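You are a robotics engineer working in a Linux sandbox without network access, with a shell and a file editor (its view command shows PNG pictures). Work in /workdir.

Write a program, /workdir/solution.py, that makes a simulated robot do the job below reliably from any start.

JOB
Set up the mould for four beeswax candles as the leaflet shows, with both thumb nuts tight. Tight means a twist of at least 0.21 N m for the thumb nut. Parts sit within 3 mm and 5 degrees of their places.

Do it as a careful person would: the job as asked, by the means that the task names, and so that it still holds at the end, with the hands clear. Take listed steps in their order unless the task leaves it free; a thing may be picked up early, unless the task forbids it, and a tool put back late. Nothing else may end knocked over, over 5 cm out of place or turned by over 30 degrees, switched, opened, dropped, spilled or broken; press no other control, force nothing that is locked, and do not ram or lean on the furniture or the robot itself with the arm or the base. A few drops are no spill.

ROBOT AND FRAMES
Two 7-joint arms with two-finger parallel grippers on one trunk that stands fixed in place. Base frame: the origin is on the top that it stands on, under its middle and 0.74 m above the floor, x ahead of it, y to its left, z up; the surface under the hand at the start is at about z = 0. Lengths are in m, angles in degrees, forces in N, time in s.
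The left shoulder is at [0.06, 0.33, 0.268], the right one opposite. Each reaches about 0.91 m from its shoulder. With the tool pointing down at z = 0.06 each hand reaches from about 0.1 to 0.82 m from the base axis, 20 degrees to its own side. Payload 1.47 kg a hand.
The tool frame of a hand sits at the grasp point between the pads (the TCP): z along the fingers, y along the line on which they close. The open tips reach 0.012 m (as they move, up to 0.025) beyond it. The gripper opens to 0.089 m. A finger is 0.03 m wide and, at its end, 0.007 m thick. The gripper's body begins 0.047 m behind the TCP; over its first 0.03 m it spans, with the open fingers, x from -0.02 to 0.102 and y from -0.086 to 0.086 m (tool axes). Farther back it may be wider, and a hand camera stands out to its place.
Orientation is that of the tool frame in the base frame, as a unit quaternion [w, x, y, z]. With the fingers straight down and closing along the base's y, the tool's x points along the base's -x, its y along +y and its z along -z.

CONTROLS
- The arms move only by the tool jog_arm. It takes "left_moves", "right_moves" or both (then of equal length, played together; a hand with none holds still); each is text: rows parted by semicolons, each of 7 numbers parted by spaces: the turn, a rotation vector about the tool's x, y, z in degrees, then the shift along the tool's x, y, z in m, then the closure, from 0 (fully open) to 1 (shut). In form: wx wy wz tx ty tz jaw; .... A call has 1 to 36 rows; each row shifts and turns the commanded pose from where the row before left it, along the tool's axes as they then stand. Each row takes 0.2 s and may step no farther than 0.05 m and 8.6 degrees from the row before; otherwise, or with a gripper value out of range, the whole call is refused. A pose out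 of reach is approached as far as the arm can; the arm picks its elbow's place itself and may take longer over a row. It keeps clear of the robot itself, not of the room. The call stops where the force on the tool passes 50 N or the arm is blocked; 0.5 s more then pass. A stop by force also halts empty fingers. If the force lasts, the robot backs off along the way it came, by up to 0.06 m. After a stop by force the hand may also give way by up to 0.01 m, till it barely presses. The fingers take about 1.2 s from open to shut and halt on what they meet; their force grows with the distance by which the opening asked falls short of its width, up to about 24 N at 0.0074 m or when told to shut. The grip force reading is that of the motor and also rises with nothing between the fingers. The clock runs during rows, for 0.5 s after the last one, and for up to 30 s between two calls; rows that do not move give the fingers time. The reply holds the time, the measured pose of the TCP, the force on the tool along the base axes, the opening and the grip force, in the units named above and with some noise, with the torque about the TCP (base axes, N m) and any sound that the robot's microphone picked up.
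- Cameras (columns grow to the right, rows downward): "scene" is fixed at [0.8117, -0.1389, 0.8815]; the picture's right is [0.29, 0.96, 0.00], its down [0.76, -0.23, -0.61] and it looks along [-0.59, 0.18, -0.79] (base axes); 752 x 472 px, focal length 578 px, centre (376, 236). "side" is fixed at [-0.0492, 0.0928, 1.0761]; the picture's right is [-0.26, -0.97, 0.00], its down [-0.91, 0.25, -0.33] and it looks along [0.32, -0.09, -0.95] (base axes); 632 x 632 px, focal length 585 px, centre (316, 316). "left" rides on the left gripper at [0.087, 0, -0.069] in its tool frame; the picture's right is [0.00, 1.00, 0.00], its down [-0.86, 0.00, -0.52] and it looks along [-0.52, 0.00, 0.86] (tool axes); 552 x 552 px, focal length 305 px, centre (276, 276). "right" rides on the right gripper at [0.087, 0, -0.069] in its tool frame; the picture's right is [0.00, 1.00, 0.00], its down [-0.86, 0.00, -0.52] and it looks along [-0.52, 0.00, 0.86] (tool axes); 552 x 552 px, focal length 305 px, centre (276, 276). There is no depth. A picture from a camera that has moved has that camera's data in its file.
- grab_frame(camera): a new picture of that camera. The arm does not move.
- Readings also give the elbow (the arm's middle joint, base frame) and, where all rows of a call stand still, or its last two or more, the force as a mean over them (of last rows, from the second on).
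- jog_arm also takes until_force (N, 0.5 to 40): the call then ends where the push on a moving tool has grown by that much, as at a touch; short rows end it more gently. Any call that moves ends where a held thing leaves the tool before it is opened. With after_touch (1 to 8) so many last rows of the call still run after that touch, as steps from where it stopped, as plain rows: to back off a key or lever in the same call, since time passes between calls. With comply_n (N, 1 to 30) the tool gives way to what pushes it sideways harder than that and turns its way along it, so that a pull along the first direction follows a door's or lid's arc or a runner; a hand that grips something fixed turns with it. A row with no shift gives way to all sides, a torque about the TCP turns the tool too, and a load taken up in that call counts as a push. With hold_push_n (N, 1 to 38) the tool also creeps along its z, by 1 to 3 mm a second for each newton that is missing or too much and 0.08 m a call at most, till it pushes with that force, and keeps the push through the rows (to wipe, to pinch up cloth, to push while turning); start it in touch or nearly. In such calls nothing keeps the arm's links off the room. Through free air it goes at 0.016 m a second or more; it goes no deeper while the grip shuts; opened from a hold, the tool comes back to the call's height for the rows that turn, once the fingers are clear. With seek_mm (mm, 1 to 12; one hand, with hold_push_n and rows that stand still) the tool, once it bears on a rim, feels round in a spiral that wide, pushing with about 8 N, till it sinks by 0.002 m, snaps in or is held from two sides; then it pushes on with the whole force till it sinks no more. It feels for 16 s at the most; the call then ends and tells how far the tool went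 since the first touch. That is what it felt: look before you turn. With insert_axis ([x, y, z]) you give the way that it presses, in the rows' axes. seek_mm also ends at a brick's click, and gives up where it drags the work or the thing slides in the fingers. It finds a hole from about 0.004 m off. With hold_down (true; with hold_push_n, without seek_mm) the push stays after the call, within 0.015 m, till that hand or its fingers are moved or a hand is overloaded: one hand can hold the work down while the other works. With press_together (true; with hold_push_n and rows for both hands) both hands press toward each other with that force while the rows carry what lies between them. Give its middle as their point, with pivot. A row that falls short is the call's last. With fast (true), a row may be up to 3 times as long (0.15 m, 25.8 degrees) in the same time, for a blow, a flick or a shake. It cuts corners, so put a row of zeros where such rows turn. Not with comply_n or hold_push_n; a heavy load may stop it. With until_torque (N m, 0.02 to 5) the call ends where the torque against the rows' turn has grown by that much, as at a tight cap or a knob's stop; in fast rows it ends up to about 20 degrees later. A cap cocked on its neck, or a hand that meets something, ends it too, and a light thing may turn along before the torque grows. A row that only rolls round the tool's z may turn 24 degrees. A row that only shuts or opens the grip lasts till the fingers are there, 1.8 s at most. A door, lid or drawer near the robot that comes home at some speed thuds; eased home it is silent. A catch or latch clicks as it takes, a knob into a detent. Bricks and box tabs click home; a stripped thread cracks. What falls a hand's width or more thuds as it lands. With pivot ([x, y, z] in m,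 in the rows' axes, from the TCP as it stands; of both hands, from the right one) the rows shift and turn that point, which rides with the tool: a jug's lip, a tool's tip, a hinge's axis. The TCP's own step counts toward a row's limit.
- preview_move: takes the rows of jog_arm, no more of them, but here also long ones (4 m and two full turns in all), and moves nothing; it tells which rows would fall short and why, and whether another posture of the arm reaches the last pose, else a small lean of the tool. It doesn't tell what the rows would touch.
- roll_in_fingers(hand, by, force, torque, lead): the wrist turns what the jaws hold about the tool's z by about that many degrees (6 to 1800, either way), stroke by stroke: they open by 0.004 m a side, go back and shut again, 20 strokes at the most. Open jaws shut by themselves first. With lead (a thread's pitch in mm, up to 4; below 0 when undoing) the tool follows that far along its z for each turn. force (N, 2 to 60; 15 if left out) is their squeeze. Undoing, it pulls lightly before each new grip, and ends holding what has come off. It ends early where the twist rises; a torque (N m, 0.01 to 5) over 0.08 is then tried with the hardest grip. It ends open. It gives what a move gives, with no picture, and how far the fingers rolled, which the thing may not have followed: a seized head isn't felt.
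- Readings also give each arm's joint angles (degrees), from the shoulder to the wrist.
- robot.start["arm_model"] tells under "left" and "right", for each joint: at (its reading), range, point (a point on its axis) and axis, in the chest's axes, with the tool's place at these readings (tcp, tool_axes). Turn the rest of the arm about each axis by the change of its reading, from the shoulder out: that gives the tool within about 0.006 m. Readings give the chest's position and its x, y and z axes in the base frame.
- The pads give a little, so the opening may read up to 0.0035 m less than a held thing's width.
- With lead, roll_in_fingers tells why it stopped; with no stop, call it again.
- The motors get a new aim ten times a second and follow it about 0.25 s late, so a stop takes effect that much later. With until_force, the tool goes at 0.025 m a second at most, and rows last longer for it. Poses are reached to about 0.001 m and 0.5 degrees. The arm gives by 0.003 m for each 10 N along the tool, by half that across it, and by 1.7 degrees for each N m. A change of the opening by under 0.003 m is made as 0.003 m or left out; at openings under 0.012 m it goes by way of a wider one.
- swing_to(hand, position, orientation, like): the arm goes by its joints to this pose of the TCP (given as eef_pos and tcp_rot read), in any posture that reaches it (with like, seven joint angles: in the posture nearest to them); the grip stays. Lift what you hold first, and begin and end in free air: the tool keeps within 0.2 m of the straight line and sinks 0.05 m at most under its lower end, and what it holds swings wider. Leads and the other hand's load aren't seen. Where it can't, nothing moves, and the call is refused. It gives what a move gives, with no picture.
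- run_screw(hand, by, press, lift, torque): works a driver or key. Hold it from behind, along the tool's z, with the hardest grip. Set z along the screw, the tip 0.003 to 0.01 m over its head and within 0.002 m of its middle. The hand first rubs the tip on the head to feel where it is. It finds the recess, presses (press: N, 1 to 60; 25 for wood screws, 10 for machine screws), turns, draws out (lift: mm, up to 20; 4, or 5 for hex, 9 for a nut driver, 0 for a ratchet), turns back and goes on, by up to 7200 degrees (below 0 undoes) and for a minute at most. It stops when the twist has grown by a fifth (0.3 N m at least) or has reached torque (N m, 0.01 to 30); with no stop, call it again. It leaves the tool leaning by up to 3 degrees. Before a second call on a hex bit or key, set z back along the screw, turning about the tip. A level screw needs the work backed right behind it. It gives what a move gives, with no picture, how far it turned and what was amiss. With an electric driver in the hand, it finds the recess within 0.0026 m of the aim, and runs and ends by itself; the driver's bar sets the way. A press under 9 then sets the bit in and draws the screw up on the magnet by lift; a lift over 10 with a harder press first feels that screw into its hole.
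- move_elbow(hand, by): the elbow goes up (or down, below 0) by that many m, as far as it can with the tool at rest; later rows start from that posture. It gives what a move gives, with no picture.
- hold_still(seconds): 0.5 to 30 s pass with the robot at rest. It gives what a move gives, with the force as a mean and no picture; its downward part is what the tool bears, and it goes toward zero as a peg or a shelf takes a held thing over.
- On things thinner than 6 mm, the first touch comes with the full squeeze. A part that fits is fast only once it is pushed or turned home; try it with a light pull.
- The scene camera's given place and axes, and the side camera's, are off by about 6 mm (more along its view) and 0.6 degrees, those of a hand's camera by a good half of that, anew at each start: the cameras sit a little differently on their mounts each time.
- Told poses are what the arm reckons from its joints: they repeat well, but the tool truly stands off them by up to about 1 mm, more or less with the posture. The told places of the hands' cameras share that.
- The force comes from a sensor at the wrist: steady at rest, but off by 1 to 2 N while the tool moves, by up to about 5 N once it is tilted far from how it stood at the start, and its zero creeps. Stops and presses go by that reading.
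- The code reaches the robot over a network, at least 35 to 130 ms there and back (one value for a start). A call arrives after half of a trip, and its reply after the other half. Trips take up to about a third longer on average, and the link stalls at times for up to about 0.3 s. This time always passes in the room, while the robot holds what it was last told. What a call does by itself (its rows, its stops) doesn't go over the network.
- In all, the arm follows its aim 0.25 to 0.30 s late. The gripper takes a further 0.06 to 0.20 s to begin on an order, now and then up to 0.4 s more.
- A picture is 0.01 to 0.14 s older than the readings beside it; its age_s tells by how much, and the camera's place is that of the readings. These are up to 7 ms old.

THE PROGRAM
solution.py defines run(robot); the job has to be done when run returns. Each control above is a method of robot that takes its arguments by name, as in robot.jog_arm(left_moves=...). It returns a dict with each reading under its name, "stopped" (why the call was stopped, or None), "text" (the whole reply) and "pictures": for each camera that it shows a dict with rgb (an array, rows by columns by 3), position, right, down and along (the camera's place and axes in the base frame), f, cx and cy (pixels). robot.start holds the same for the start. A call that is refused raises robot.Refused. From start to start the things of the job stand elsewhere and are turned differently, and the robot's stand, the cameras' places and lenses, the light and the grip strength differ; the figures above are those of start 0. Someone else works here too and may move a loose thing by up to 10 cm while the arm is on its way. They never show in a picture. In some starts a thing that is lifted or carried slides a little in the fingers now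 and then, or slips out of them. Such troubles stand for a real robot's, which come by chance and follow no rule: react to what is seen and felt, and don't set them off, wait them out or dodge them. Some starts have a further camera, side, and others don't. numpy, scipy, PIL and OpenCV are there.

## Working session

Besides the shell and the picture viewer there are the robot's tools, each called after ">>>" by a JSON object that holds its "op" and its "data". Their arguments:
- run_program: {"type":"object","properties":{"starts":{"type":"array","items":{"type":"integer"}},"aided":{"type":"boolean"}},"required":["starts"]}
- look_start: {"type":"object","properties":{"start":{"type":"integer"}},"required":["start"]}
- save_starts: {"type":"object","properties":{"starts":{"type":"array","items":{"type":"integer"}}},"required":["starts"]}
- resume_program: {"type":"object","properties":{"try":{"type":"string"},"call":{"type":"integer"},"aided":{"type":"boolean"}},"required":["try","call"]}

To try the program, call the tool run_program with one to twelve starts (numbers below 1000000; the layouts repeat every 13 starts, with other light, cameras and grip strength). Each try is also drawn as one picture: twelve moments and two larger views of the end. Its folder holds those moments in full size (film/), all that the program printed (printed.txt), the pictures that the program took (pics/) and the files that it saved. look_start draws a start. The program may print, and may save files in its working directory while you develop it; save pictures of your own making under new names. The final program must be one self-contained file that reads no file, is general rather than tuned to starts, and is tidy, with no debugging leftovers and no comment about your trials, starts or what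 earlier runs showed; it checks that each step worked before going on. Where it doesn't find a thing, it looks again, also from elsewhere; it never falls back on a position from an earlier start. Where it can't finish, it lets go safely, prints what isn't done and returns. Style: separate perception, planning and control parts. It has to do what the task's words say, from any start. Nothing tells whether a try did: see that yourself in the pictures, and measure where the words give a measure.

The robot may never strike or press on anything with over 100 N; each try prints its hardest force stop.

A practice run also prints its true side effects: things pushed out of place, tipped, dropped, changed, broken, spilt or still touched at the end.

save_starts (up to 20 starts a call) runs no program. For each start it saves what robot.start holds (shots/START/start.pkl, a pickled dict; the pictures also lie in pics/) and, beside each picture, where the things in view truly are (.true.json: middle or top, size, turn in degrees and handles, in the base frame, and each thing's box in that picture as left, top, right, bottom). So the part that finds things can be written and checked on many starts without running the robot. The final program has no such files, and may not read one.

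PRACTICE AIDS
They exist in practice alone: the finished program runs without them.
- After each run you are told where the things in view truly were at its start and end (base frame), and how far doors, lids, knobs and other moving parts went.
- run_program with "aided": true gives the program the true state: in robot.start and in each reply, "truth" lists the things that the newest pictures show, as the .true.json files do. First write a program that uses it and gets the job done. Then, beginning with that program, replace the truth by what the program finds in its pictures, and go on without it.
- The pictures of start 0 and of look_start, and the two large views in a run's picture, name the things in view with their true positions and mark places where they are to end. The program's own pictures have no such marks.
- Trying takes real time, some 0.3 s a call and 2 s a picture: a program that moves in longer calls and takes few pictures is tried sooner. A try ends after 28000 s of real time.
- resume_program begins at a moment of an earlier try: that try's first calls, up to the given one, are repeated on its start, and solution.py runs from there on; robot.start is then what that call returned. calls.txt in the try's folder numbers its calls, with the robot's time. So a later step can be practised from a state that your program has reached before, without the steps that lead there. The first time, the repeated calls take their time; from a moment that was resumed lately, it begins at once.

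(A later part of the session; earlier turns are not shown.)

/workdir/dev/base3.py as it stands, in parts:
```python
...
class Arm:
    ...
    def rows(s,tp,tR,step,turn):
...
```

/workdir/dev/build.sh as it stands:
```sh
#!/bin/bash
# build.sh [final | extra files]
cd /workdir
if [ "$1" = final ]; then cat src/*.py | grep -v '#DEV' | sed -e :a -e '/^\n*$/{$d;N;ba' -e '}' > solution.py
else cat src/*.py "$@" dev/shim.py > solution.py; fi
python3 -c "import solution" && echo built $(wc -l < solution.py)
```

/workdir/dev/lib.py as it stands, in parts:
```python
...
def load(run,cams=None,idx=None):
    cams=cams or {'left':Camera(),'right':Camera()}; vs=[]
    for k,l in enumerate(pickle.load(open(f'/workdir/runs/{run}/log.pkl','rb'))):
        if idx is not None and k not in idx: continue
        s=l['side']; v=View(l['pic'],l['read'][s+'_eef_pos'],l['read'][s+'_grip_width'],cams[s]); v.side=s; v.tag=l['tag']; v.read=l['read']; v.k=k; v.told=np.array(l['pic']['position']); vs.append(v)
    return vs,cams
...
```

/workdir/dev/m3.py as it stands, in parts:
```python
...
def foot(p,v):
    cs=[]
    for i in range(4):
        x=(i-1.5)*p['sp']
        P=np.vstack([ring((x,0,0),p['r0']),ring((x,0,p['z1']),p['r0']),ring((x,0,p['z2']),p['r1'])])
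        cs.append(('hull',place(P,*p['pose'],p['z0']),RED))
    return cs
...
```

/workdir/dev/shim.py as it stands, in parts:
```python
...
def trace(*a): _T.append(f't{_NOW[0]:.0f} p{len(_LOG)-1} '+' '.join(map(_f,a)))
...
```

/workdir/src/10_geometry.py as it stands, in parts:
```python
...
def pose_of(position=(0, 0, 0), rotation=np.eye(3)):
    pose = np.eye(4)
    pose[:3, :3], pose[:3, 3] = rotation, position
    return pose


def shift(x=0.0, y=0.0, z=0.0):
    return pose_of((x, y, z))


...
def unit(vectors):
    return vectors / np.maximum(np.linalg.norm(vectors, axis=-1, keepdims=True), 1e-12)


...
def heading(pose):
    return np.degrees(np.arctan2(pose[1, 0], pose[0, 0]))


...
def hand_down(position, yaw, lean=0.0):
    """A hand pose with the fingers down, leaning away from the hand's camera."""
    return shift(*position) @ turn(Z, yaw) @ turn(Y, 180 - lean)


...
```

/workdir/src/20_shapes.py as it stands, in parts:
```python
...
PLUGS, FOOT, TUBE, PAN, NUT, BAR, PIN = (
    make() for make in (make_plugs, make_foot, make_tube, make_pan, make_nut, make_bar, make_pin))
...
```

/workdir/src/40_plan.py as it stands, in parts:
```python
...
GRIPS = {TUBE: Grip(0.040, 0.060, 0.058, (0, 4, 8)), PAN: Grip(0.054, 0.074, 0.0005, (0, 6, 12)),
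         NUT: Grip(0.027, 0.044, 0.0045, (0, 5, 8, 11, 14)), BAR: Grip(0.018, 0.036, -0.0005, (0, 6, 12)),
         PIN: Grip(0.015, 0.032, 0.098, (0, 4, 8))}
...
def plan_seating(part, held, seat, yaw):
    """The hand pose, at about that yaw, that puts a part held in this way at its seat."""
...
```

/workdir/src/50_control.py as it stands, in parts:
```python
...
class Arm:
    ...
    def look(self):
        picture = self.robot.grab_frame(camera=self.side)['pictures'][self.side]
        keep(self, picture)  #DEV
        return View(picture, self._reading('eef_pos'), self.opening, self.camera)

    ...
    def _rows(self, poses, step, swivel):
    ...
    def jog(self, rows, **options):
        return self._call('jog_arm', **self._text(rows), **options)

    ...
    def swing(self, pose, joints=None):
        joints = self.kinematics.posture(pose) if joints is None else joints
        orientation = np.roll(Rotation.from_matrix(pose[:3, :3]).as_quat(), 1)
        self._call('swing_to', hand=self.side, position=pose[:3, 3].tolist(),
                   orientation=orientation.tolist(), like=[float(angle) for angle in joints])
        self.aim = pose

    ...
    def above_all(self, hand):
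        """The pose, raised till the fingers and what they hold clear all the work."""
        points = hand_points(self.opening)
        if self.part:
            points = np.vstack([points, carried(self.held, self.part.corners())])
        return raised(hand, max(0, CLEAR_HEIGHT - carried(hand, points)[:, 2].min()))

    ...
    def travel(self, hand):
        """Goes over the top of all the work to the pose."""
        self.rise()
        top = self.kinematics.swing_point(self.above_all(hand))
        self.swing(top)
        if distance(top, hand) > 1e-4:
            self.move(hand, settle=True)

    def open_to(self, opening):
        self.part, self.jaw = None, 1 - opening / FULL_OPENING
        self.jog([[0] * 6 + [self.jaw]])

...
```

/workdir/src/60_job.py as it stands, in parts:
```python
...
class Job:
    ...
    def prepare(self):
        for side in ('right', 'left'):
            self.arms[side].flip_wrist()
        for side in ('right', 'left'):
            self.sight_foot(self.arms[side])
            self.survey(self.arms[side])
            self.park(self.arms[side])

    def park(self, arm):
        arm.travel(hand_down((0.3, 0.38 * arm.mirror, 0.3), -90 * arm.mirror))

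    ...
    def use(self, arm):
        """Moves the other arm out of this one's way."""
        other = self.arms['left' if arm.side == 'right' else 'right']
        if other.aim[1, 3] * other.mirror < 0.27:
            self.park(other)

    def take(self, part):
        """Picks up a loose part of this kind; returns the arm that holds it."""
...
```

>>> {"op": "run_program", "data": {"starts": [2,3,4]}}

```text
start 2: the program ran to its end; ended at 809 s after 582 calls; force stops 0; side effects: cm pin2 is still touched; picture: runs/024_start2/film.png
truly, at the start (base frame, m): mould foot middle [0.224, 0.02, 0.063], turned -93.0 degrees; mould tube middle [0.208, -0.18, 0.048], turned -90.0 degrees; wick pin middle [0.358, -0.156, 0.065], turned -90.0 degrees; mould tube middle [0.208, -0.28, 0.048], turned -90.0 degrees; wick pin middle [0.358, -0.206, 0.065], turned -90.0 degrees; mould tube middle [0.288, -0.18, 0.048], turned -90.0 degrees; wick pin middle [0.357, -0.255, 0.065], turned -90.0 degrees; mould tube middle [0.288, -0.28, 0.048], turned -90.0 degrees; wick pin middle [0.357, -0.306, 0.065], turned -90.0 degrees; pouring pan middle [0.349, 0.337, 0.025], turned -85.0 degrees; wick bar middle [0.277, 0.33, 0.021], turned -85.0 degrees; thumb nut middle [0.213, 0.375, 0.015], turned -85.0 degrees; thumb nut middle [0.222, 0.275, 0.015], turned -85.0 degrees; mould leaflet middle [0.568, 0.127, 0.133], turned -80.0 degrees; mould pan board middle [0.289, 0.332, 0.008], turned -85.0 degrees; mould tube board middle [0.273, -0.23, 0.027], turned -90.0 degrees
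truly, at the end (base frame, m): mould foot middle [0.225, 0.02, 0.063], turned -93.0 degrees; mould tube middle [0.224, -0.004, 0.056], turned 131.0 degrees; wick pin middle [0.228, 0.092, 0.085], turned -95.0 degrees; mould tube middle [0.221, -0.052, 0.056], turned 159.0 degrees; wick pin middle [0.226, 0.044, 0.085], turned -95.0 degrees; mould tube middle [0.229, 0.092, 0.056], turned 143.0 degrees; wick pin middle [0.223, -0.005, 0.192], turned -93.0 degrees; mould tube middle [0.226, 0.044, 0.056], turned 163.0 degrees; wick pin middle [0.357, -0.306, 0.065], turned -90.0 degrees; pouring pan middle [0.225, 0.02, 0.105], turned -93.0 degrees; wick bar middle [0.224, 0.021, 0.119], turned -93.0 degrees; thumb nut middle [0.219, -0.094, 0.107], turned -141.0 degrees; thumb nut middle [0.23, 0.134, 0.107], turned -65.0 degrees; mould pan board middle [0.289, 0.332, 0.008], turned -85.0 degrees; checked napkin middle [0.277, 0.571, 0.025], its own corners [[0.246, 0.574, 0.001], [0.306, 0.498, 0.005], [0.352, 0.575, 0.039], [0.188, 0.604, 0.002]], 20% lying open; mould tube board middle [0.272, -0.23, 0.027], turned -90.0 degrees
the wick pin did not go in
Not done: the wick pin did not go in
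end t 808.7

start 3: the program ran to its end; ended at 763 s after 574 calls; force stops 0; side effects: cm pin3 is still touched; picture: runs/024_start3/film.png
truly, at the start (base frame, m): mould foot middle [0.215, 0.025, 0.063], turned -100.0 degrees; mould tube middle [0.22, -0.18, 0.048], turned -91.0 degrees; wick pin middle [0.37, -0.157, 0.065], turned -91.0 degrees; mould tube middle [0.219, -0.28, 0.048], turned -91.0 degrees; wick pin middle [0.37, -0.207, 0.065], turned -91.0 degrees; mould tube middle [0.3, -0.181, 0.048], turned -91.0 degrees; wick pin middle [0.369, -0.257, 0.065], turned -91.0 degrees; mould tube middle [0.299, -0.281, 0.048], turned -91.0 degrees; wick pin middle [0.369, -0.307, 0.065], turned -91.0 degrees; pouring pan middle [0.336, 0.32, 0.025], turned -92.0 degrees; wick bar middle [0.264, 0.322, 0.021], turned -92.0 degrees; thumb nut middle [0.206, 0.374, 0.015], turned -92.0 degrees; thumb nut middle [0.203, 0.274, 0.015], turned -92.0 degrees; mould leaflet middle [0.566, 0.06, 0.133], turned -87.0 degrees; mould tube board middle [0.285, -0.231, 0.027], turned -91.0 degrees; mould pan board middle [0.276, 0.322, 0.008], turned -92.0 degrees
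truly, at the end (base frame, m): mould foot middle [0.215, 0.026, 0.063], turned -100.0 degrees; mould tube middle [0.211, 0.001, 0.056], turned 127.0 degrees; wick pin middle [0.227, 0.097, 0.085], turned -101.0 degrees; mould tube middle [0.203, -0.045, 0.056], turned 153.0 degrees; wick pin middle [0.219, 0.049, 0.085], turned -121.0 degrees; mould tube middle [0.227, 0.096, 0.056], turned 138.0 degrees; wick pin middle [0.211, 0.002, 0.085], turned -115.0 degrees; mould tube middle [0.219, 0.049, 0.056], turned 158.0 degrees; wick pin middle [0.202, -0.045, 0.19], turned -101.0 degrees; pouring pan middle [0.215, 0.025, 0.105], turned -100.0 degrees; wick bar middle [0.216, 0.026, 0.119], turned -100.0 degrees; thumb nut middle [0.196, -0.087, 0.107], turned -157.0 degrees; thumb nut middle [0.234, 0.138, 0.107], turned -73.0 degrees; mould pan board middle [0.276, 0.322, 0.008], turned -92.0 degrees; mould tube board middle [0.284, -0.231, 0.027], turned -91.0 degrees; checked napkin middle [0.277, 0.571, 0.025], its own corners [[0.246, 0.574, 0.001], [0.306, 0.498, 0.005], [0.352, 0.575, 0.039], [0.188, 0.604, 0.002]], 20% lying open
the wick pin did not go in
Not done: the wick pin did not go in
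end t 763.0

start 4: the program ran to its end; ended at 123 s after 79 calls; force stops 0; side effects: none; picture: runs/024_start4/film.png
truly, at the start (base frame, m): mould foot middle [0.202, 0.024, 0.063], turned -90.0 degrees; mould tube middle [0.207, -0.189, 0.048], turned -86.0 degrees; wick pin middle [0.354, -0.153, 0.065], turned -86.0 degrees; mould tube middle [0.214, -0.288, 0.048], turned -86.0 degrees; wick pin middle [0.358, -0.203, 0.065], turned -86.0 degrees; mould tube middle [0.286, -0.183, 0.048], turned -86.0 degrees; wick pin middle [0.361, -0.252, 0.065], turned -86.0 degrees; mould tube middle [0.294, -0.282, 0.048], turned -86.0 degrees; wick pin middle [0.365, -0.303, 0.065], turned -86.0 degrees; pouring pan middle [0.333, 0.32, 0.025], turned -90.0 degrees; wick bar middle [0.261, 0.32, 0.021], turned -90.0 degrees; thumb nut middle [0.201, 0.37, 0.015], turned -90.0 degrees; thumb nut middle [0.201, 0.27, 0.015], turned -90.0 degrees; mould leaflet middle [0.582, 0.123, 0.133], turned -84.0 degrees; mould tube board middle [0.275, -0.234, 0.027], turned -86.0 degrees; mould pan board middle [0.273, 0.32, 0.008], turned -90.0 degrees
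truly, at the end (base frame, m): mould foot middle [0.202, 0.024, 0.063], turned -90.0 degrees; mould tube middle [0.207, -0.189, 0.048], turned -86.0 degrees; wick pin middle [0.354, -0.153, 0.065], turned -86.0 degrees; mould tube middle [0.214, -0.288, 0.048], turned -86.0 degrees; wick pin middle [0.358, -0.203, 0.065], turned -86.0 degrees; mould tube middle [0.202, 0.095, 0.056], turned 151.0 degrees; wick pin middle [0.361, -0.252, 0.065], turned -86.0 degrees; mould tube middle [0.372, 0.073, 0.02], turned 144.0 degrees; wick pin middle [0.365, -0.303, 0.065], turned -86.0 degrees; pouring pan middle [0.333, 0.32, 0.025], turned -90.0 degrees; wick bar middle [0.261, 0.32, 0.021], turned -90.0 degrees; thumb nut middle [0.201, 0.37, 0.015], turned -90.0 degrees; thumb nut middle [0.201, 0.27, 0.015], turned -90.0 degrees; mould pan board middle [0.273, 0.32, 0.008], turned -90.0 degrees; checked napkin middle [0.277, 0.572, 0.025], its own corners [[0.246, 0.575, 0.001], [0.305, 0.499, 0.005], [0.352, 0.575, 0.039], [0.187, 0.604, 0.002]], 20% lying open; mould tube board middle [0.275, -0.234, 0.027], turned -86.0 degrees
the tube slipped out of the fingers
Not done: the tube slipped out of the fingers
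end t 122.7
```

```bash
cd /workdir; sed -n '/took pouring/,$p' runs/024_start2/trace.txt | cut -c1-150 | awk 'NR<75'; echo ....; grep -A3 -B3 STOP runs/024_start4/trace.txt | cut -c1-150
```

```text
t202 p37 took pouring pan left <348.0 336.8 38.5|-121.3 -132.8 -0.4> 54.1 27.9
t206 p38 hold <-0.3 0.2 0.1|-0.3 0.2 0.1> 0.94
t206 p38 mould <0.5 0.4 0.0|0.0 0.0 0.0> 0.98 -0.15
t209 p39 hold <-0.3 0.1 -0.6|0.2 0.4 0.0> 0.97
t212 p39 entry False <0.2 -0.3 -23.5|-0.2 -0.0 -0.1>
t212 p40 hold <0.0 0.0 0.1|0.3 -0.0 -0.0> 1.05
t214 p40 down True -0.7 [ 0.2 -0.6 -2.2]
t216 p41 seated pouring pan <-0.0 0.1 -1.3|0.0 0.0 0.1> 0.96
t225 p42 see thumb nut <-0.3 0.8 0.0|0.0 0.0 0.0> 1.14 0.9
t228 p43 see thumb nut <-0.0 0.0 0.0|0.0 0.0 0.0> 1.13 0.7
t230 p43 took thumb nut left <222.9 275.1 37.2|-176.5 29.8 7.9> 26 27.4
t233 p44 hold <0.5 -0.3 1.0|0.1 -0.7 0.0> 1.34
t233 p44 mould <-0.3 0.5 0.0|0.0 0.0 0.0> 0.92 0.3
t235 p45 hold <0.0 -0.0 0.0|0.0 -0.1 0.0> 1.37
t238 p45 entry False <-0.9 -0.3 -12.0|0.2 0.0 -0.1>
t240 p45 down True 0.3 [ 0.3 -0.4  0.1]
t242 p46 seated thumb nut <0.1 0.1 0.8|0.0 0.0 -0.0> 0.91
t258 p46 nut 108.2 121.8 2034
t339 p46 nut 108.2 116.7 565
t381 p46 nut 108.2 114.9 46
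t390 p47 see thumb nut <-0.2 0.3 0.0|0.0 0.0 0.0> 1.17 0.81
t393 p48 see thumb nut <-0.1 -0.1 0.0|0.0 0.0 0.0> 1.16 0.64
t395 p48 took thumb nut left <214.0 375.2 37.1|177.4 25.5 -7.9> 27.1 28.5
t400 p49 hold <0.6 -0.3 0.5|0.0 -0.3 0.0> 1.37
t400 p49 mould <-0.5 -0.2 0.0|0.0 0.0 -0.2> 0.93 0.32
t403 p50 hold <0.2 -0.0 -0.1|0.0 -0.2 0.0> 1.33
t405 p50 entry False <-1.0 0.3 -12.1|0.0 -0.3 -0.2>
t407 p50 down True 0.2 [0.2 0.3 0.2]
t409 p51 seated thumb nut <0.3 0.1 0.5|0.0 0.0 -0.0> 0.86
t426 p51 nut 107.8 121.5 2034
t507 p51 nut 107.8 116.4 565
t548 p51 nut 107.8 114.4 -12
t562 p51 stroke 26.9 False 140 -0.01 [-0.6 -3.3 -0.4]
t582 p51 stroke 26.9 False 140 -0.02 [-1.8 -3.3  0.5]
t600 p51 stroke 26 True 70 -0.18 [ 0.3 -1.3  0.2]
t616 p51 stroke 26.9 True 40 -0.15 [ 0.4 -0.7  0.1]
t630 p51 stroke 28.1 True 25 -0.26 [ 0.1 -0.1  0.3]
t640 p52 see wick bar <-0.2 0.6 0.0|0.0 0.0 0.0> 1.24 1
t643 p53 see wick bar <-0.0 -0.1 0.0|0.0 0.0 -0.0> 1.19 1
t645 p53 took wick bar left <275.6 329.5 40.9|121.0 133.1 -0.4> 17.9 27.9
t649 p54 hold <-0.1 0.4 -0.0|-0.0 -0.0 0.1> 1.22
t649 p54 mould <0.8 0.5 0.0|0.0 0.0 0.3> 0.97 -0.14
t652 p55 hold <0.3 -0.0 0.2|0.0 -0.0 -0.0> 1.27
t655 p55 entry False <-0.2 -0.4 -6.0|-0.0 0.3 0.1>
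t655 p56 hold <0.0 -0.0 0.0|0.0 0.0 -0.0> 1.34
t656 p56 down True -0.3 [-0.1 -0.2  0.3]
t659 p57 seated wick bar <0.7 -0.2 -0.4|0.0 0.0 -0.2> 1.16
t672 p59 see wick pin <-1.5 -0.3 0.0|0.0 0.0 0.0> 0.63 0.51
t674 p60 see wick pin <0.4 1.5 0.0|0.0 0.0 0.0> 0.74 0.48
t674 p60 pin <-0.4 -1.8 0.0|-0.9 0.2 0.0>
t676 p60 took wick pin right <356.6 -156.8 131.0|127.5 -127.1 0.0> 15.2 27.9
t680 p61 hold <-0.0 -0.5 -0.3|-0.3 0.0 -0.0> 0.91
t680 p61 mould <0.3 -0.7 0.0|0.0 0.0 0.3> 0.94 0.55
t683 p62 hold <-0.0 -0.3 0.0|-0.2 0.0 -0.0> 1
t685 p62 entry False <-1.8 0.8 -90.6|0.2 0.1 -0.0>
t690 p62 down True -0.3 [ 0.3 -0.1  0.3]
t693 p63 seated wick pin <-0.0 -0.7 0.2|0.0 0.0 -0.0> 0.81
t704 p65 see wick pin <-0.7 -0.6 0.0|0.0 0.0 0.0> 0.65 0.51
t707 p66 see wick pin <0.2 1.5 0.0|0.0 0.0 0.0> 0.66 0.44
t707 p66 pin <1.1 -0.9 0.0|-0.4 -0.6 0.0>
t708 p66 took wick pin right <357.5 -206.8 130.8|127.5 -127.1 0.0> 14.7 27.8
t712 p67 hold <0.0 -0.0 0.0|-0.0 -0.0 -0.0> 0.93
t712 p67 mould <0.0 0.3 0.0|0.0 0.0 -0.0> 0.88 0.51
t715 p68 hold <1.0 -0.5 -0.9|-0.3 -0.0 -0.0> 0.92
t718 p68 entry True <-0.8 0.5 -95.5|-0.1 -0.1 -0.1>
t719 p69 hold <0.0 -0.0 -0.0|-0.1 -0.0 -0.0> 0.99
t721 p69 entry False <-0.9 0.6 -90.5|-0.0 -0.3 -0.1>
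t725 p69 down True 17.8 [ 0.5  0.2 -0.7]
t727 p70 hold <0.0 0.1 -0.0|0.0 0.0 0.0> 0.94
t730 p70 entry True <-1.5 1.0 -95.4|0.1 0.4 -0.0>
t731 p71 hold <0.0 0.0 -0.0|-0.0 -0.0 -0.0> 0.94
t733 p71 entry True <-0.5 1.0 -95.4|0.2 -0.1 0.2>
t734 p72 hold <0.0 -0.0 0.1|-0.0 0.0 -0.0> 0.89
t737 p72 entry True <-0.9 0.8 -95.5|-0.1 0.3 0.2>
....
t114 p21 see tube <0.0 0.6 0.0|0.0 0.0 0.0> 1.1 1
t116 p22 see tube <-0.2 0.1 0.0|0.0 0.0 0.0> 1.1 1
t118 p22 took tube right <293.5 -282.3 89.6|179.0 17.8 0.0> 39.6 27.9
t123 p22 STOP right <299.4 5.4 246.7|140.4 -112.3 0.0> stopped (right hand): the held thing left the tool; the commanded pose is now the measured one
t123 p22 SOUND heard thud
t123 p22 FAILED the tube slipped out of the fingers
```

```bash
cd /workdir; for s in 2 3; do echo == $s; sed -n '/see wick pin/,$p' runs/024_start$s/trace.txt | grep -v " see \|hold" | cut -c1-110; done; grep "stroke\|seek\| nut " runs/024_start3/trace.txt | cut -c1-100 | grep -v "see \|took"
```

```text
== 2
t674 p60 pin <-0.4 -1.8 0.0|-0.9 0.2 0.0>
t676 p60 took wick pin right <356.6 -156.8 131.0|127.5 -127.1 0.0> 15.2 27.9
t680 p61 mould <0.3 -0.7 0.0|0.0 0.0 0.3> 0.94 0.55
t685 p62 entry False <-1.8 0.8 -90.6|0.2 0.1 -0.0>
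t690 p62 down True -0.3 [ 0.3 -0.1  0.3]
t693 p63 seated wick pin <-0.0 -0.7 0.2|0.0 0.0 -0.0> 0.81
t707 p66 pin <1.1 -0.9 0.0|-0.4 -0.6 0.0>
t708 p66 took wick pin right <357.5 -206.8 130.8|127.5 -127.1 0.0> 14.7 27.8
t712 p67 mould <0.0 0.3 0.0|0.0 0.0 -0.0> 0.88 0.51
t718 p68 entry True <-0.8 0.5 -95.5|-0.1 -0.1 -0.1>
t721 p69 entry False <-0.9 0.6 -90.5|-0.0 -0.3 -0.1>
t725 p69 down True 17.8 [ 0.5  0.2 -0.7]
t730 p70 entry True <-1.5 1.0 -95.4|0.1 0.4 -0.0>
t733 p71 entry True <-0.5 1.0 -95.4|0.2 -0.1 0.2>
t737 p72 entry True <-0.9 0.8 -95.5|-0.1 0.3 0.2>
t741 p73 entry True <-0.9 0.3 -92.7|-0.2 -0.4 -0.3>
t745 p74 entry False <-0.4 0.7 -90.1|0.1 -0.2 0.2>
t750 p74 down True -0.9 [ 0.4 -0.1  0.2]
t752 p75 seated wick pin <0.1 -0.6 -0.3|0.0 0.0 -0.0> 0.58
t766 p78 pin <2.3 -2.8 0.1|-1.5 -1.2 0.0>
t768 p78 took wick pin right <355.8 -255.9 130.6|-127.1 127.3 0.0> 15.2 28.2
t772 p79 mould <0.4 -0.1 0.0|0.0 0.0 -0.0> 0.81 0.51
t777 p80 entry False <-2.2 1.1 -90.5|-0.1 0.1 -0.1>
t781 p80 down True 23.8 [ 0.6  0.  -0.6]
t785 p81 entry False <-2.9 0.7 -91.3|-0.2 0.1 -0.1>
t788 p81 down True 35.4 [ 0.2 -0.2 -0.6]
t790 p81 miss [-1.5  0.   0.1] [0.  0.2 0. ]
t792 p82 entry True <-2.8 0.4 -94.4|0.5 -0.1 0.4>
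t796 p83 entry True <-2.2 0.1 -94.4|-0.1 -0.0 -0.1>
t800 p84 entry True <-2.6 1.5 -94.4|-0.3 0.1 -0.1>
t804 p85 entry True <-2.3 0.6 -94.5|-0.2 0.1 -0.1>
t808 p86 entry True <-2.4 0.2 -94.2|0.5 -0.1 -0.1>
t809 p86 FAILED the wick pin did not go in
== 3
t624 p60 pin <-1.0 0.1 0.0|0.1 0.5 0.0>
t625 p60 took wick pin right <369.5 -158.5 130.7|127.5 -127.1 -0.2> 14.8 28.1
t629 p61 mould <-0.2 1.1 0.0|0.0 0.0 0.0> 0.94 0.51
t634 p62 entry False <0.1 0.5 -90.5|0.2 -0.0 0.1>
t639 p62 down True 0.1 [-0.1 -0.3  1. ]
t641 p63 seated wick pin <0.0 -0.5 0.2|0.0 0.0 -0.0> 0.79
t655 p66 pin <0.8 0.0 0.0|0.0 -0.4 0.0>
t656 p66 took wick pin right <369.2 -208.8 130.9|127.4 -127.0 0.2> 14.8 28.0
t660 p67 mould <0.1 -0.4 0.0|0.0 0.0 -0.0> 0.9 0.45
t665 p68 entry False <0.0 0.1 -90.6|0.1 -0.1 0.2>
t670 p68 down True -0.4 [ 0.  -0.5  0.8]
t672 p69 seated wick pin <0.1 -0.5 0.1|0.0 0.0 -0.0> 0.84
t686 p72 pin <0.8 -0.7 0.0|-0.4 -0.4 0.0>
t688 p72 took wick pin right <367.9 -257.8 130.9|127.0 -127.4 -0.0> 14.8 27.7
t692 p73 mould <0.2 -0.1 0.0|0.0 0.0 0.1> 0.87 0.43
t696 p74 entry False <-1.0 0.0 -90.5|0.0 0.2 -0.0>
t701 p74 down True -1.9 [ 0.  -0.2  0.7]
t704 p75 seated wick pin <-0.0 -0.6 0.7|0.0 0.0 -0.0> 0.97
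t718 p78 pin <0.4 0.2 0.0|0.1 -0.2 0.0>
t719 p78 took wick pin right <368.1 -309.2 131.0|127.4 -127.0 0.0> 14.8 28.2
t723 p79 mould <-0.1 -0.5 0.0|0.0 0.0 -0.0> 0.88 0.54
t728 p80 entry False <0.3 -0.2 -90.4|-0.2 0.1 0.1>
t732 p80 down True 17.9 [ 0.1 -0.3  0. ]
t736 p81 entry False <-0.1 -0.4 -90.4|0.4 0.0 -0.1>
t740 p81 down True 17 [ 0.  -0.1  0.1]
t742 p81 miss [ 1.2 -0.6  0.6] [ 0.  -0.  -0.2]
t744 p82 entry True <0.3 -0.6 -95.6|0.1 0.0 -0.1>
t747 p83 entry False <0.1 -0.7 -90.3|0.0 0.0 0.1>
t751 p83 down True 27.3 [ 0.  -0.3 -0.1]
t755 p84 entry True <1.4 -0.7 -95.3|-0.4 -0.3 0.1>
t758 p85 entry True <-0.0 0.1 -95.5|0.3 0.1 0.1>
t762 p86 entry True <0.8 -0.6 -95.3|-0.1 0.2 0.1>
t763 p86 FAILED the wick pin did not go in
t234 p46 seated thumb nut <0.1 0.0 0.3|0.0 0.0 -0.0> 0.92
t250 p46 nut 107.8 121.6 2063
t327 p46 nut 107.8 116.5 593
t366 p46 nut 107.8 114.9 133
t380 p46 nut 107.8 114.3 -39
t407 p51 seated thumb nut <-0.0 0.8 -0.3|0.0 0.0 -0.0> 0.82
t422 p51 nut 108.5 122.1 2025
t497 p51 nut 108.5 117.2 614
t538 p51 nut 108.5 115 -17
t553 p51 stroke 27.3 True 132 -0.02 [1.2 0.  0. ]
t569 p51 stroke 27.3 True 41 -0.19 [ 0.2  0.4 -0.1]
t581 p51 stroke 27.3 True 0 0.01 [-0.8 -0.1  0.1]
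```

```bash
cd /workdir; python3 - <<'E'
import pickle,numpy as np
st=pickle.load(open('shots/0/start.pkl','rb')); print(st['arm_model']['left']['range'],st['arm_model']['right']['range'])
E
cat > dev/d1.py <<'E'

def run(robot):
    job=Job(robot); job.prepare()
    rng=np.random.default_rng(int(abs(robot.start['left_eef_pos'][0])*1e4))
    L,R=job.arms['left'],job.arms['right']
    for part in (TUBE,PAN,NUT,NUT,BAR,PIN,PIN,TUBE):
        try:
            arm=job.take(part)
            yaw=heading(job.foot[arm.side])+(-90 if part is NUT else 0 if arm.side=='left' else 180)
            g=arm.above_all(plan_seating(part,arm.held,job.foot[arm.side]@shift(0,0,0.02),yaw))
            g=shift(rng.uniform(0.04,0.12))@g; f=rng.uniform(0.3,0.9)
            a=arm.aim; arm.swing(pose_of(a[:3,3]*(1-f)+f*g[:3,3],g[:3,:3]))
            arm.part=None; rows=arm._rows([shift(*(0.06*unit(g[:3,3]-a[:3,3])))@arm.aim],0.02,8)
            for r in rows: r[6]=1-(GRIPS[part].width+0.012)/0.089
            arm.jog(rows); arm.aim=arm.pose; arm.jaw=rows[0][6]; trace('dropped',part.name,arm.pose); arm.open_to(0.089)
        except Setback as e: trace('setback',e)
    for arm in (R,L):
        job.use(arm); arm.open_to(0.089)
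        for spot in ((0.33,0.0),(0.3,0.26*arm.mirror)):
            for yaw in (180,-90*arm.mirror):
                arm.travel(hand_down((*spot,0.28),yaw)@shift(0.03)); arm.look()
        job.park(arm)
    T=robot.grab_frame(camera='scene').get('truth',[])
    trace('TRUTH',[(t['name'],t['centre'],t['yaw'],t['tilt'],t['foot_top_z']) for t in T])
E
dev/build.sh dev/d1.py
```

```text
[[-175.0, 175.0], [-116.0, 118.0], [-175.0, 175.0], [-3.0, 181.0], [-175.0, 175.0], [-95.0, 178.0], [-175.0, 175.0]] [[-175.0, 175.0], [-116.0, 118.0], [-175.0, 175.0], [-3.0, 181.0], [-175.0, 175.0], [-95.0, 178.0], [-175.0, 175.0]]
built 1253
```

>>> {"op": "run_program", "data": {"starts": [0,2,3], "aided": true}}

```text
start 0: the program ran to its end; ended at 259 s after 173 calls; force stops 0; side effects: cm nut1 was dropped, not set down; cm pan was dropped, not set down; cm tube3 was dropped, not set down; cm nut0 was dropped, not set down; cm tube2 was dropped, not set down; picture: runs/025_start0/film.png
truly, at the start (base frame, m): mould foot middle [0.219, 0.024, 0.063], turned -92.0 degrees; mould tube middle [0.214, -0.189, 0.048], turned -94.0 degrees; wick pin middle [0.365, -0.177, 0.065], turned -94.0 degrees; mould tube middle [0.207, -0.289, 0.048], turned -94.0 degrees; wick pin middle [0.362, -0.226, 0.065], turned -94.0 degrees; mould tube middle [0.294, -0.195, 0.048], turned -94.0 degrees; wick pin middle [0.357, -0.276, 0.065], turned -94.0 degrees; mould tube middle [0.287, -0.295, 0.048], turned -94.0 degrees; wick pin middle [0.354, -0.326, 0.065], turned -94.0 degrees; pouring pan middle [0.343, 0.335, 0.025], turned -82.0 degrees; wick bar middle [0.272, 0.324, 0.021], turned -82.0 degrees; thumb nut middle [0.205, 0.365, 0.015], turned -82.0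 degrees; thumb nut middle [0.22, 0.266, 0.015], turned -82.0 degrees; mould pan board middle [0.284, 0.326, 0.008], turned -82.0 degrees; mould leaflet middle [0.579, 0.02, 0.133], turned -83.0 degrees; mould tube board middle [0.275, -0.244, 0.027], turned -94.0 degrees
truly, at the end (base frame, m): mould foot middle [0.219, 0.024, 0.063], turned -92.0 degrees; mould tube middle [0.214, -0.19, 0.048], turned -94.0 degrees; wick pin middle [0.282, -0.051, 0.014], turned 152.0 degrees; mould tube middle [0.206, -0.289, 0.048], turned -94.0 degrees; wick pin middle [0.371, -0.086, 0.005], turned -70.0 degrees; mould tube middle [0.269, -0.127, 0.025], turned 138.0 degrees; wick pin middle [0.357, -0.276, 0.065], turned -94.0 degrees; mould tube middle [0.368, -0.114, 0.02], turned 105.0 degrees; wick pin middle [0.354, -0.326, 0.065], turned -94.0 degrees; pouring pan middle [0.329, 0.176, 0.02], turned -94.0 degrees; wick bar middle [0.26, 0.146, 0.021], turned -73.0 degrees; thumb nut middle [0.277, 0.084, 0.007], turned -49.0 degrees; thumb nut middle [0.272, 0.192, 0.015], turned 22.0 degrees; yellow t-shirt middle [0.287, -0.485, 0.033], its own corners (two of the hem, then the upper outer ends) [[0.29, -0.551, 0.002], [0.292, -0.495, 0.001], [0.385, -0.457, 0.001], [0.209, -0.543, 0.006]], the middle of its top edge [0.293, -0.403, 0.002], 20% lying open; mould pan board middle [0.284, 0.326, 0.008], turned -82.0 degrees; mould tube board middle [0.275, -0.244, 0.027], turned -94.0 degrees
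CRASH  recent call last):
  File "solution.py", line 1249, in run
    try: _run(robot)
         ~~~~^^^^^^^
  File "solution.py", line 1227, in run
    trace('TRUTH',[(t['name'],t['centre'],t['yaw'],t['tilt'],t['foot_top_z']) for t in T])
                                          ~^^^^^^^
KeyError: 'yaw'

end t 258.7

start 2: the program ran to its end; ended at 252 s after 165 calls; force stops 0; side effects: cm nut0 was dropped, not set down; cm pan was dropped, not set down; cm tube3 was dropped, not set down; cm nut1 was dropped, not set down; cm tube2 was dropped, not set down; picture: runs/025_start2/film.png
truly, at the start (base frame, m): mould foot middle [0.224, 0.02, 0.063], turned -93.0 degrees; mould tube middle [0.208, -0.18, 0.048], turned -90.0 degrees; wick pin middle [0.358, -0.156, 0.065], turned -90.0 degrees; mould tube middle [0.208, -0.28, 0.048], turned -90.0 degrees; wick pin middle [0.358, -0.206, 0.065], turned -90.0 degrees; mould tube middle [0.288, -0.18, 0.048], turned -90.0 degrees; wick pin middle [0.357, -0.255, 0.065], turned -90.0 degrees; mould tube middle [0.288, -0.28, 0.048], turned -90.0 degrees; wick pin middle [0.357, -0.306, 0.065], turned -90.0 degrees; pouring pan middle [0.349, 0.337, 0.025], turned -85.0 degrees; wick bar middle [0.277, 0.33, 0.021], turned -85.0 degrees; thumb nut middle [0.213, 0.375, 0.015], turned -85.0 degrees; thumb nut middle [0.222, 0.275, 0.015], turned -85.0 degrees; mould leaflet middle [0.568, 0.127, 0.133], turned -80.0 degrees; mould pan board middle [0.289, 0.332, 0.008], turned -85.0 degrees; mould tube board middle [0.273, -0.23, 0.027], turned -90.0 degrees
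truly, at the end (base frame, m): mould foot middle [0.224, 0.02, 0.063], turned -93.0 degrees; mould tube middle [0.208, -0.18, 0.048], turned -90.0 degrees; wick pin middle [0.264, 0.022, 0.018], turned 68.0 degrees; mould tube middle [0.208, -0.28, 0.048], turned -90.0 degrees; wick pin middle [0.23, -0.109, 0.018], turned 178.0 degrees; mould tube middle [0.461, 0.006, 0.02], turned 33.0 degrees; wick pin middle [0.357, -0.255, 0.065], turned -90.0 degrees; mould tube middle [0.309, 0.025, 0.019], turned -116.0 degrees; wick pin middle [0.357, -0.306, 0.065], turned -90.0 degrees; pouring pan middle [0.319, 0.195, 0.021], turned -89.0 degrees; wick bar middle [0.277, 0.325, 0.021], turned -89.0 degrees; thumb nut middle [0.327, 0.188, 0.023], turned -97.0 degrees; thumb nut middle [0.277, 0.081, 0.013], turned -94.0 degrees; yellow t-shirt middle [0.287, -0.485, 0.033], its own corners (two of the hem, then the upper outer ends) [[0.29, -0.551, 0.002], [0.292, -0.495, 0.001], [0.385, -0.457, 0.001], [0.209, -0.543, 0.006]], the middle of its top edge [0.293, -0.403, 0.002], 20% lying open; mould pan board middle [0.289, 0.332, 0.008], turned -85.0 degrees; mould tube board middle [0.273, -0.23, 0.027], turned -90.0 degrees
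CRASH  recent call last):
  File "solution.py", line 1249, in run
    try: _run(robot)
         ~~~~^^^^^^^
  File "solution.py", line 1227, in run
    trace('TRUTH',[(t['name'],t['centre'],t['yaw'],t['tilt'],t['foot_top_z']) for t in T])
                                          ~^^^^^^^
KeyError: 'yaw'

end t 252.2

start 3: the program ran to its end; ended at 245 s after 165 calls; force stops 0; side effects: cm pan was dropped, not set down; cm tube2 was dropped, not set down; cm tube3 was dropped, not set down; cm nut1 was dropped, not set down; picture: runs/025_start3/film.png
truly, at the start (base frame, m): mould foot middle [0.215, 0.025, 0.063], turned -100.0 degrees; mould tube middle [0.22, -0.18, 0.048], turned -91.0 degrees; wick pin middle [0.37, -0.157, 0.065], turned -91.0 degrees; mould tube middle [0.219, -0.28, 0.048], turned -91.0 degrees; wick pin middle [0.37, -0.207, 0.065], turned -91.0 degrees; mould tube middle [0.3, -0.181, 0.048], turned -91.0 degrees; wick pin middle [0.369, -0.257, 0.065], turned -91.0 degrees; mould tube middle [0.299, -0.281, 0.048], turned -91.0 degrees; wick pin middle [0.369, -0.307, 0.065], turned -91.0 degrees; pouring pan middle [0.336, 0.32, 0.025], turned -92.0 degrees; wick bar middle [0.264, 0.322, 0.021], turned -92.0 degrees; thumb nut middle [0.206, 0.374, 0.015], turned -92.0 degrees; thumb nut middle [0.203, 0.274, 0.015], turned -92.0 degrees; mould leaflet middle [0.566, 0.06, 0.133], turned -87.0 degrees; mould tube board middle [0.285, -0.231, 0.027], turned -91.0 degrees; mould pan board middle [0.276, 0.322, 0.008], turned -92.0 degrees
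truly, at the end (base frame, m): mould foot middle [0.215, 0.025, 0.063], turned -100.0 degrees; mould tube middle [0.22, -0.18, 0.048], turned -91.0 degrees; wick pin middle [0.294, 0.031, 0.014], turned 160.0 degrees; mould tube middle [0.219, -0.28, 0.048], turned -91.0 degrees; wick pin middle [0.283, -0.001, 0.021], turned -114.0 degrees; mould tube middle [0.281, 0.183, 0.028], turned -47.0 degrees; wick pin middle [0.369, -0.257, 0.065], turned -91.0 degrees; mould tube middle [0.329, -0.121, 0.026], turned -157.0 degrees; wick pin middle [0.369, -0.308, 0.065], turned -90.0 degrees; pouring pan middle [0.309, 0.1, 0.017], turned -105.0 degrees; wick bar middle [0.259, 0.324, 0.021], turned -96.0 degrees; thumb nut middle [0.261, 0.093, 0.023], turned 140.0 degrees; thumb nut middle [0.26, 0.061, 0.024], turned -86.0 degrees; yellow t-shirt middle [0.287, -0.485, 0.033], its own corners (two of the hem, then the upper outer ends) [[0.29, -0.551, 0.002], [0.292, -0.495, 0.001], [0.385, -0.457, 0.001], [0.209, -0.543, 0.006]], the middle of its top edge [0.293, -0.403, 0.002], 20% lying open; mould pan board middle [0.276, 0.322, 0.008], turned -92.0 degrees; mould tube board middle [0.285, -0.231, 0.027], turned -91.0 degrees
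CRASH  recent call last):
  File "solution.py", line 1249, in run
    try: _run(robot)
         ~~~~^^^^^^^
  File "solution.py", line 1227, in run
    trace('TRUTH',[(t['name'],t['centre'],t['yaw'],t['tilt'],t['foot_top_z']) for t in T])
                                          ~^^^^^^^
KeyError: 'yaw'

end t 245.3
```

```bash
cd /workdir; grep -h "setback" runs/025_start*/trace.txt | cut -c1-200; python3 - <<'E'
import pickle,cv2,numpy as np
ims=[]
for s in (0,2,3):
    l=pickle.load(open(f'runs/025_start{s}/log.pkl','rb'))
    for k in (-8,-6,-4,-2): 
        if k in(-6,): continue
        ims.append(l[k]['pic']['rgb'][::-1,::-1,::-1][70:])
cv2.imwrite('v/a.png',np.vstack([np.hstack(ims[i:i+3]) for i in (0,3,6)]))
E
```

```text
t159 p24 setback the wick bar is no longer where it was
t156 p24 setback the wick bar is no longer where it was
```

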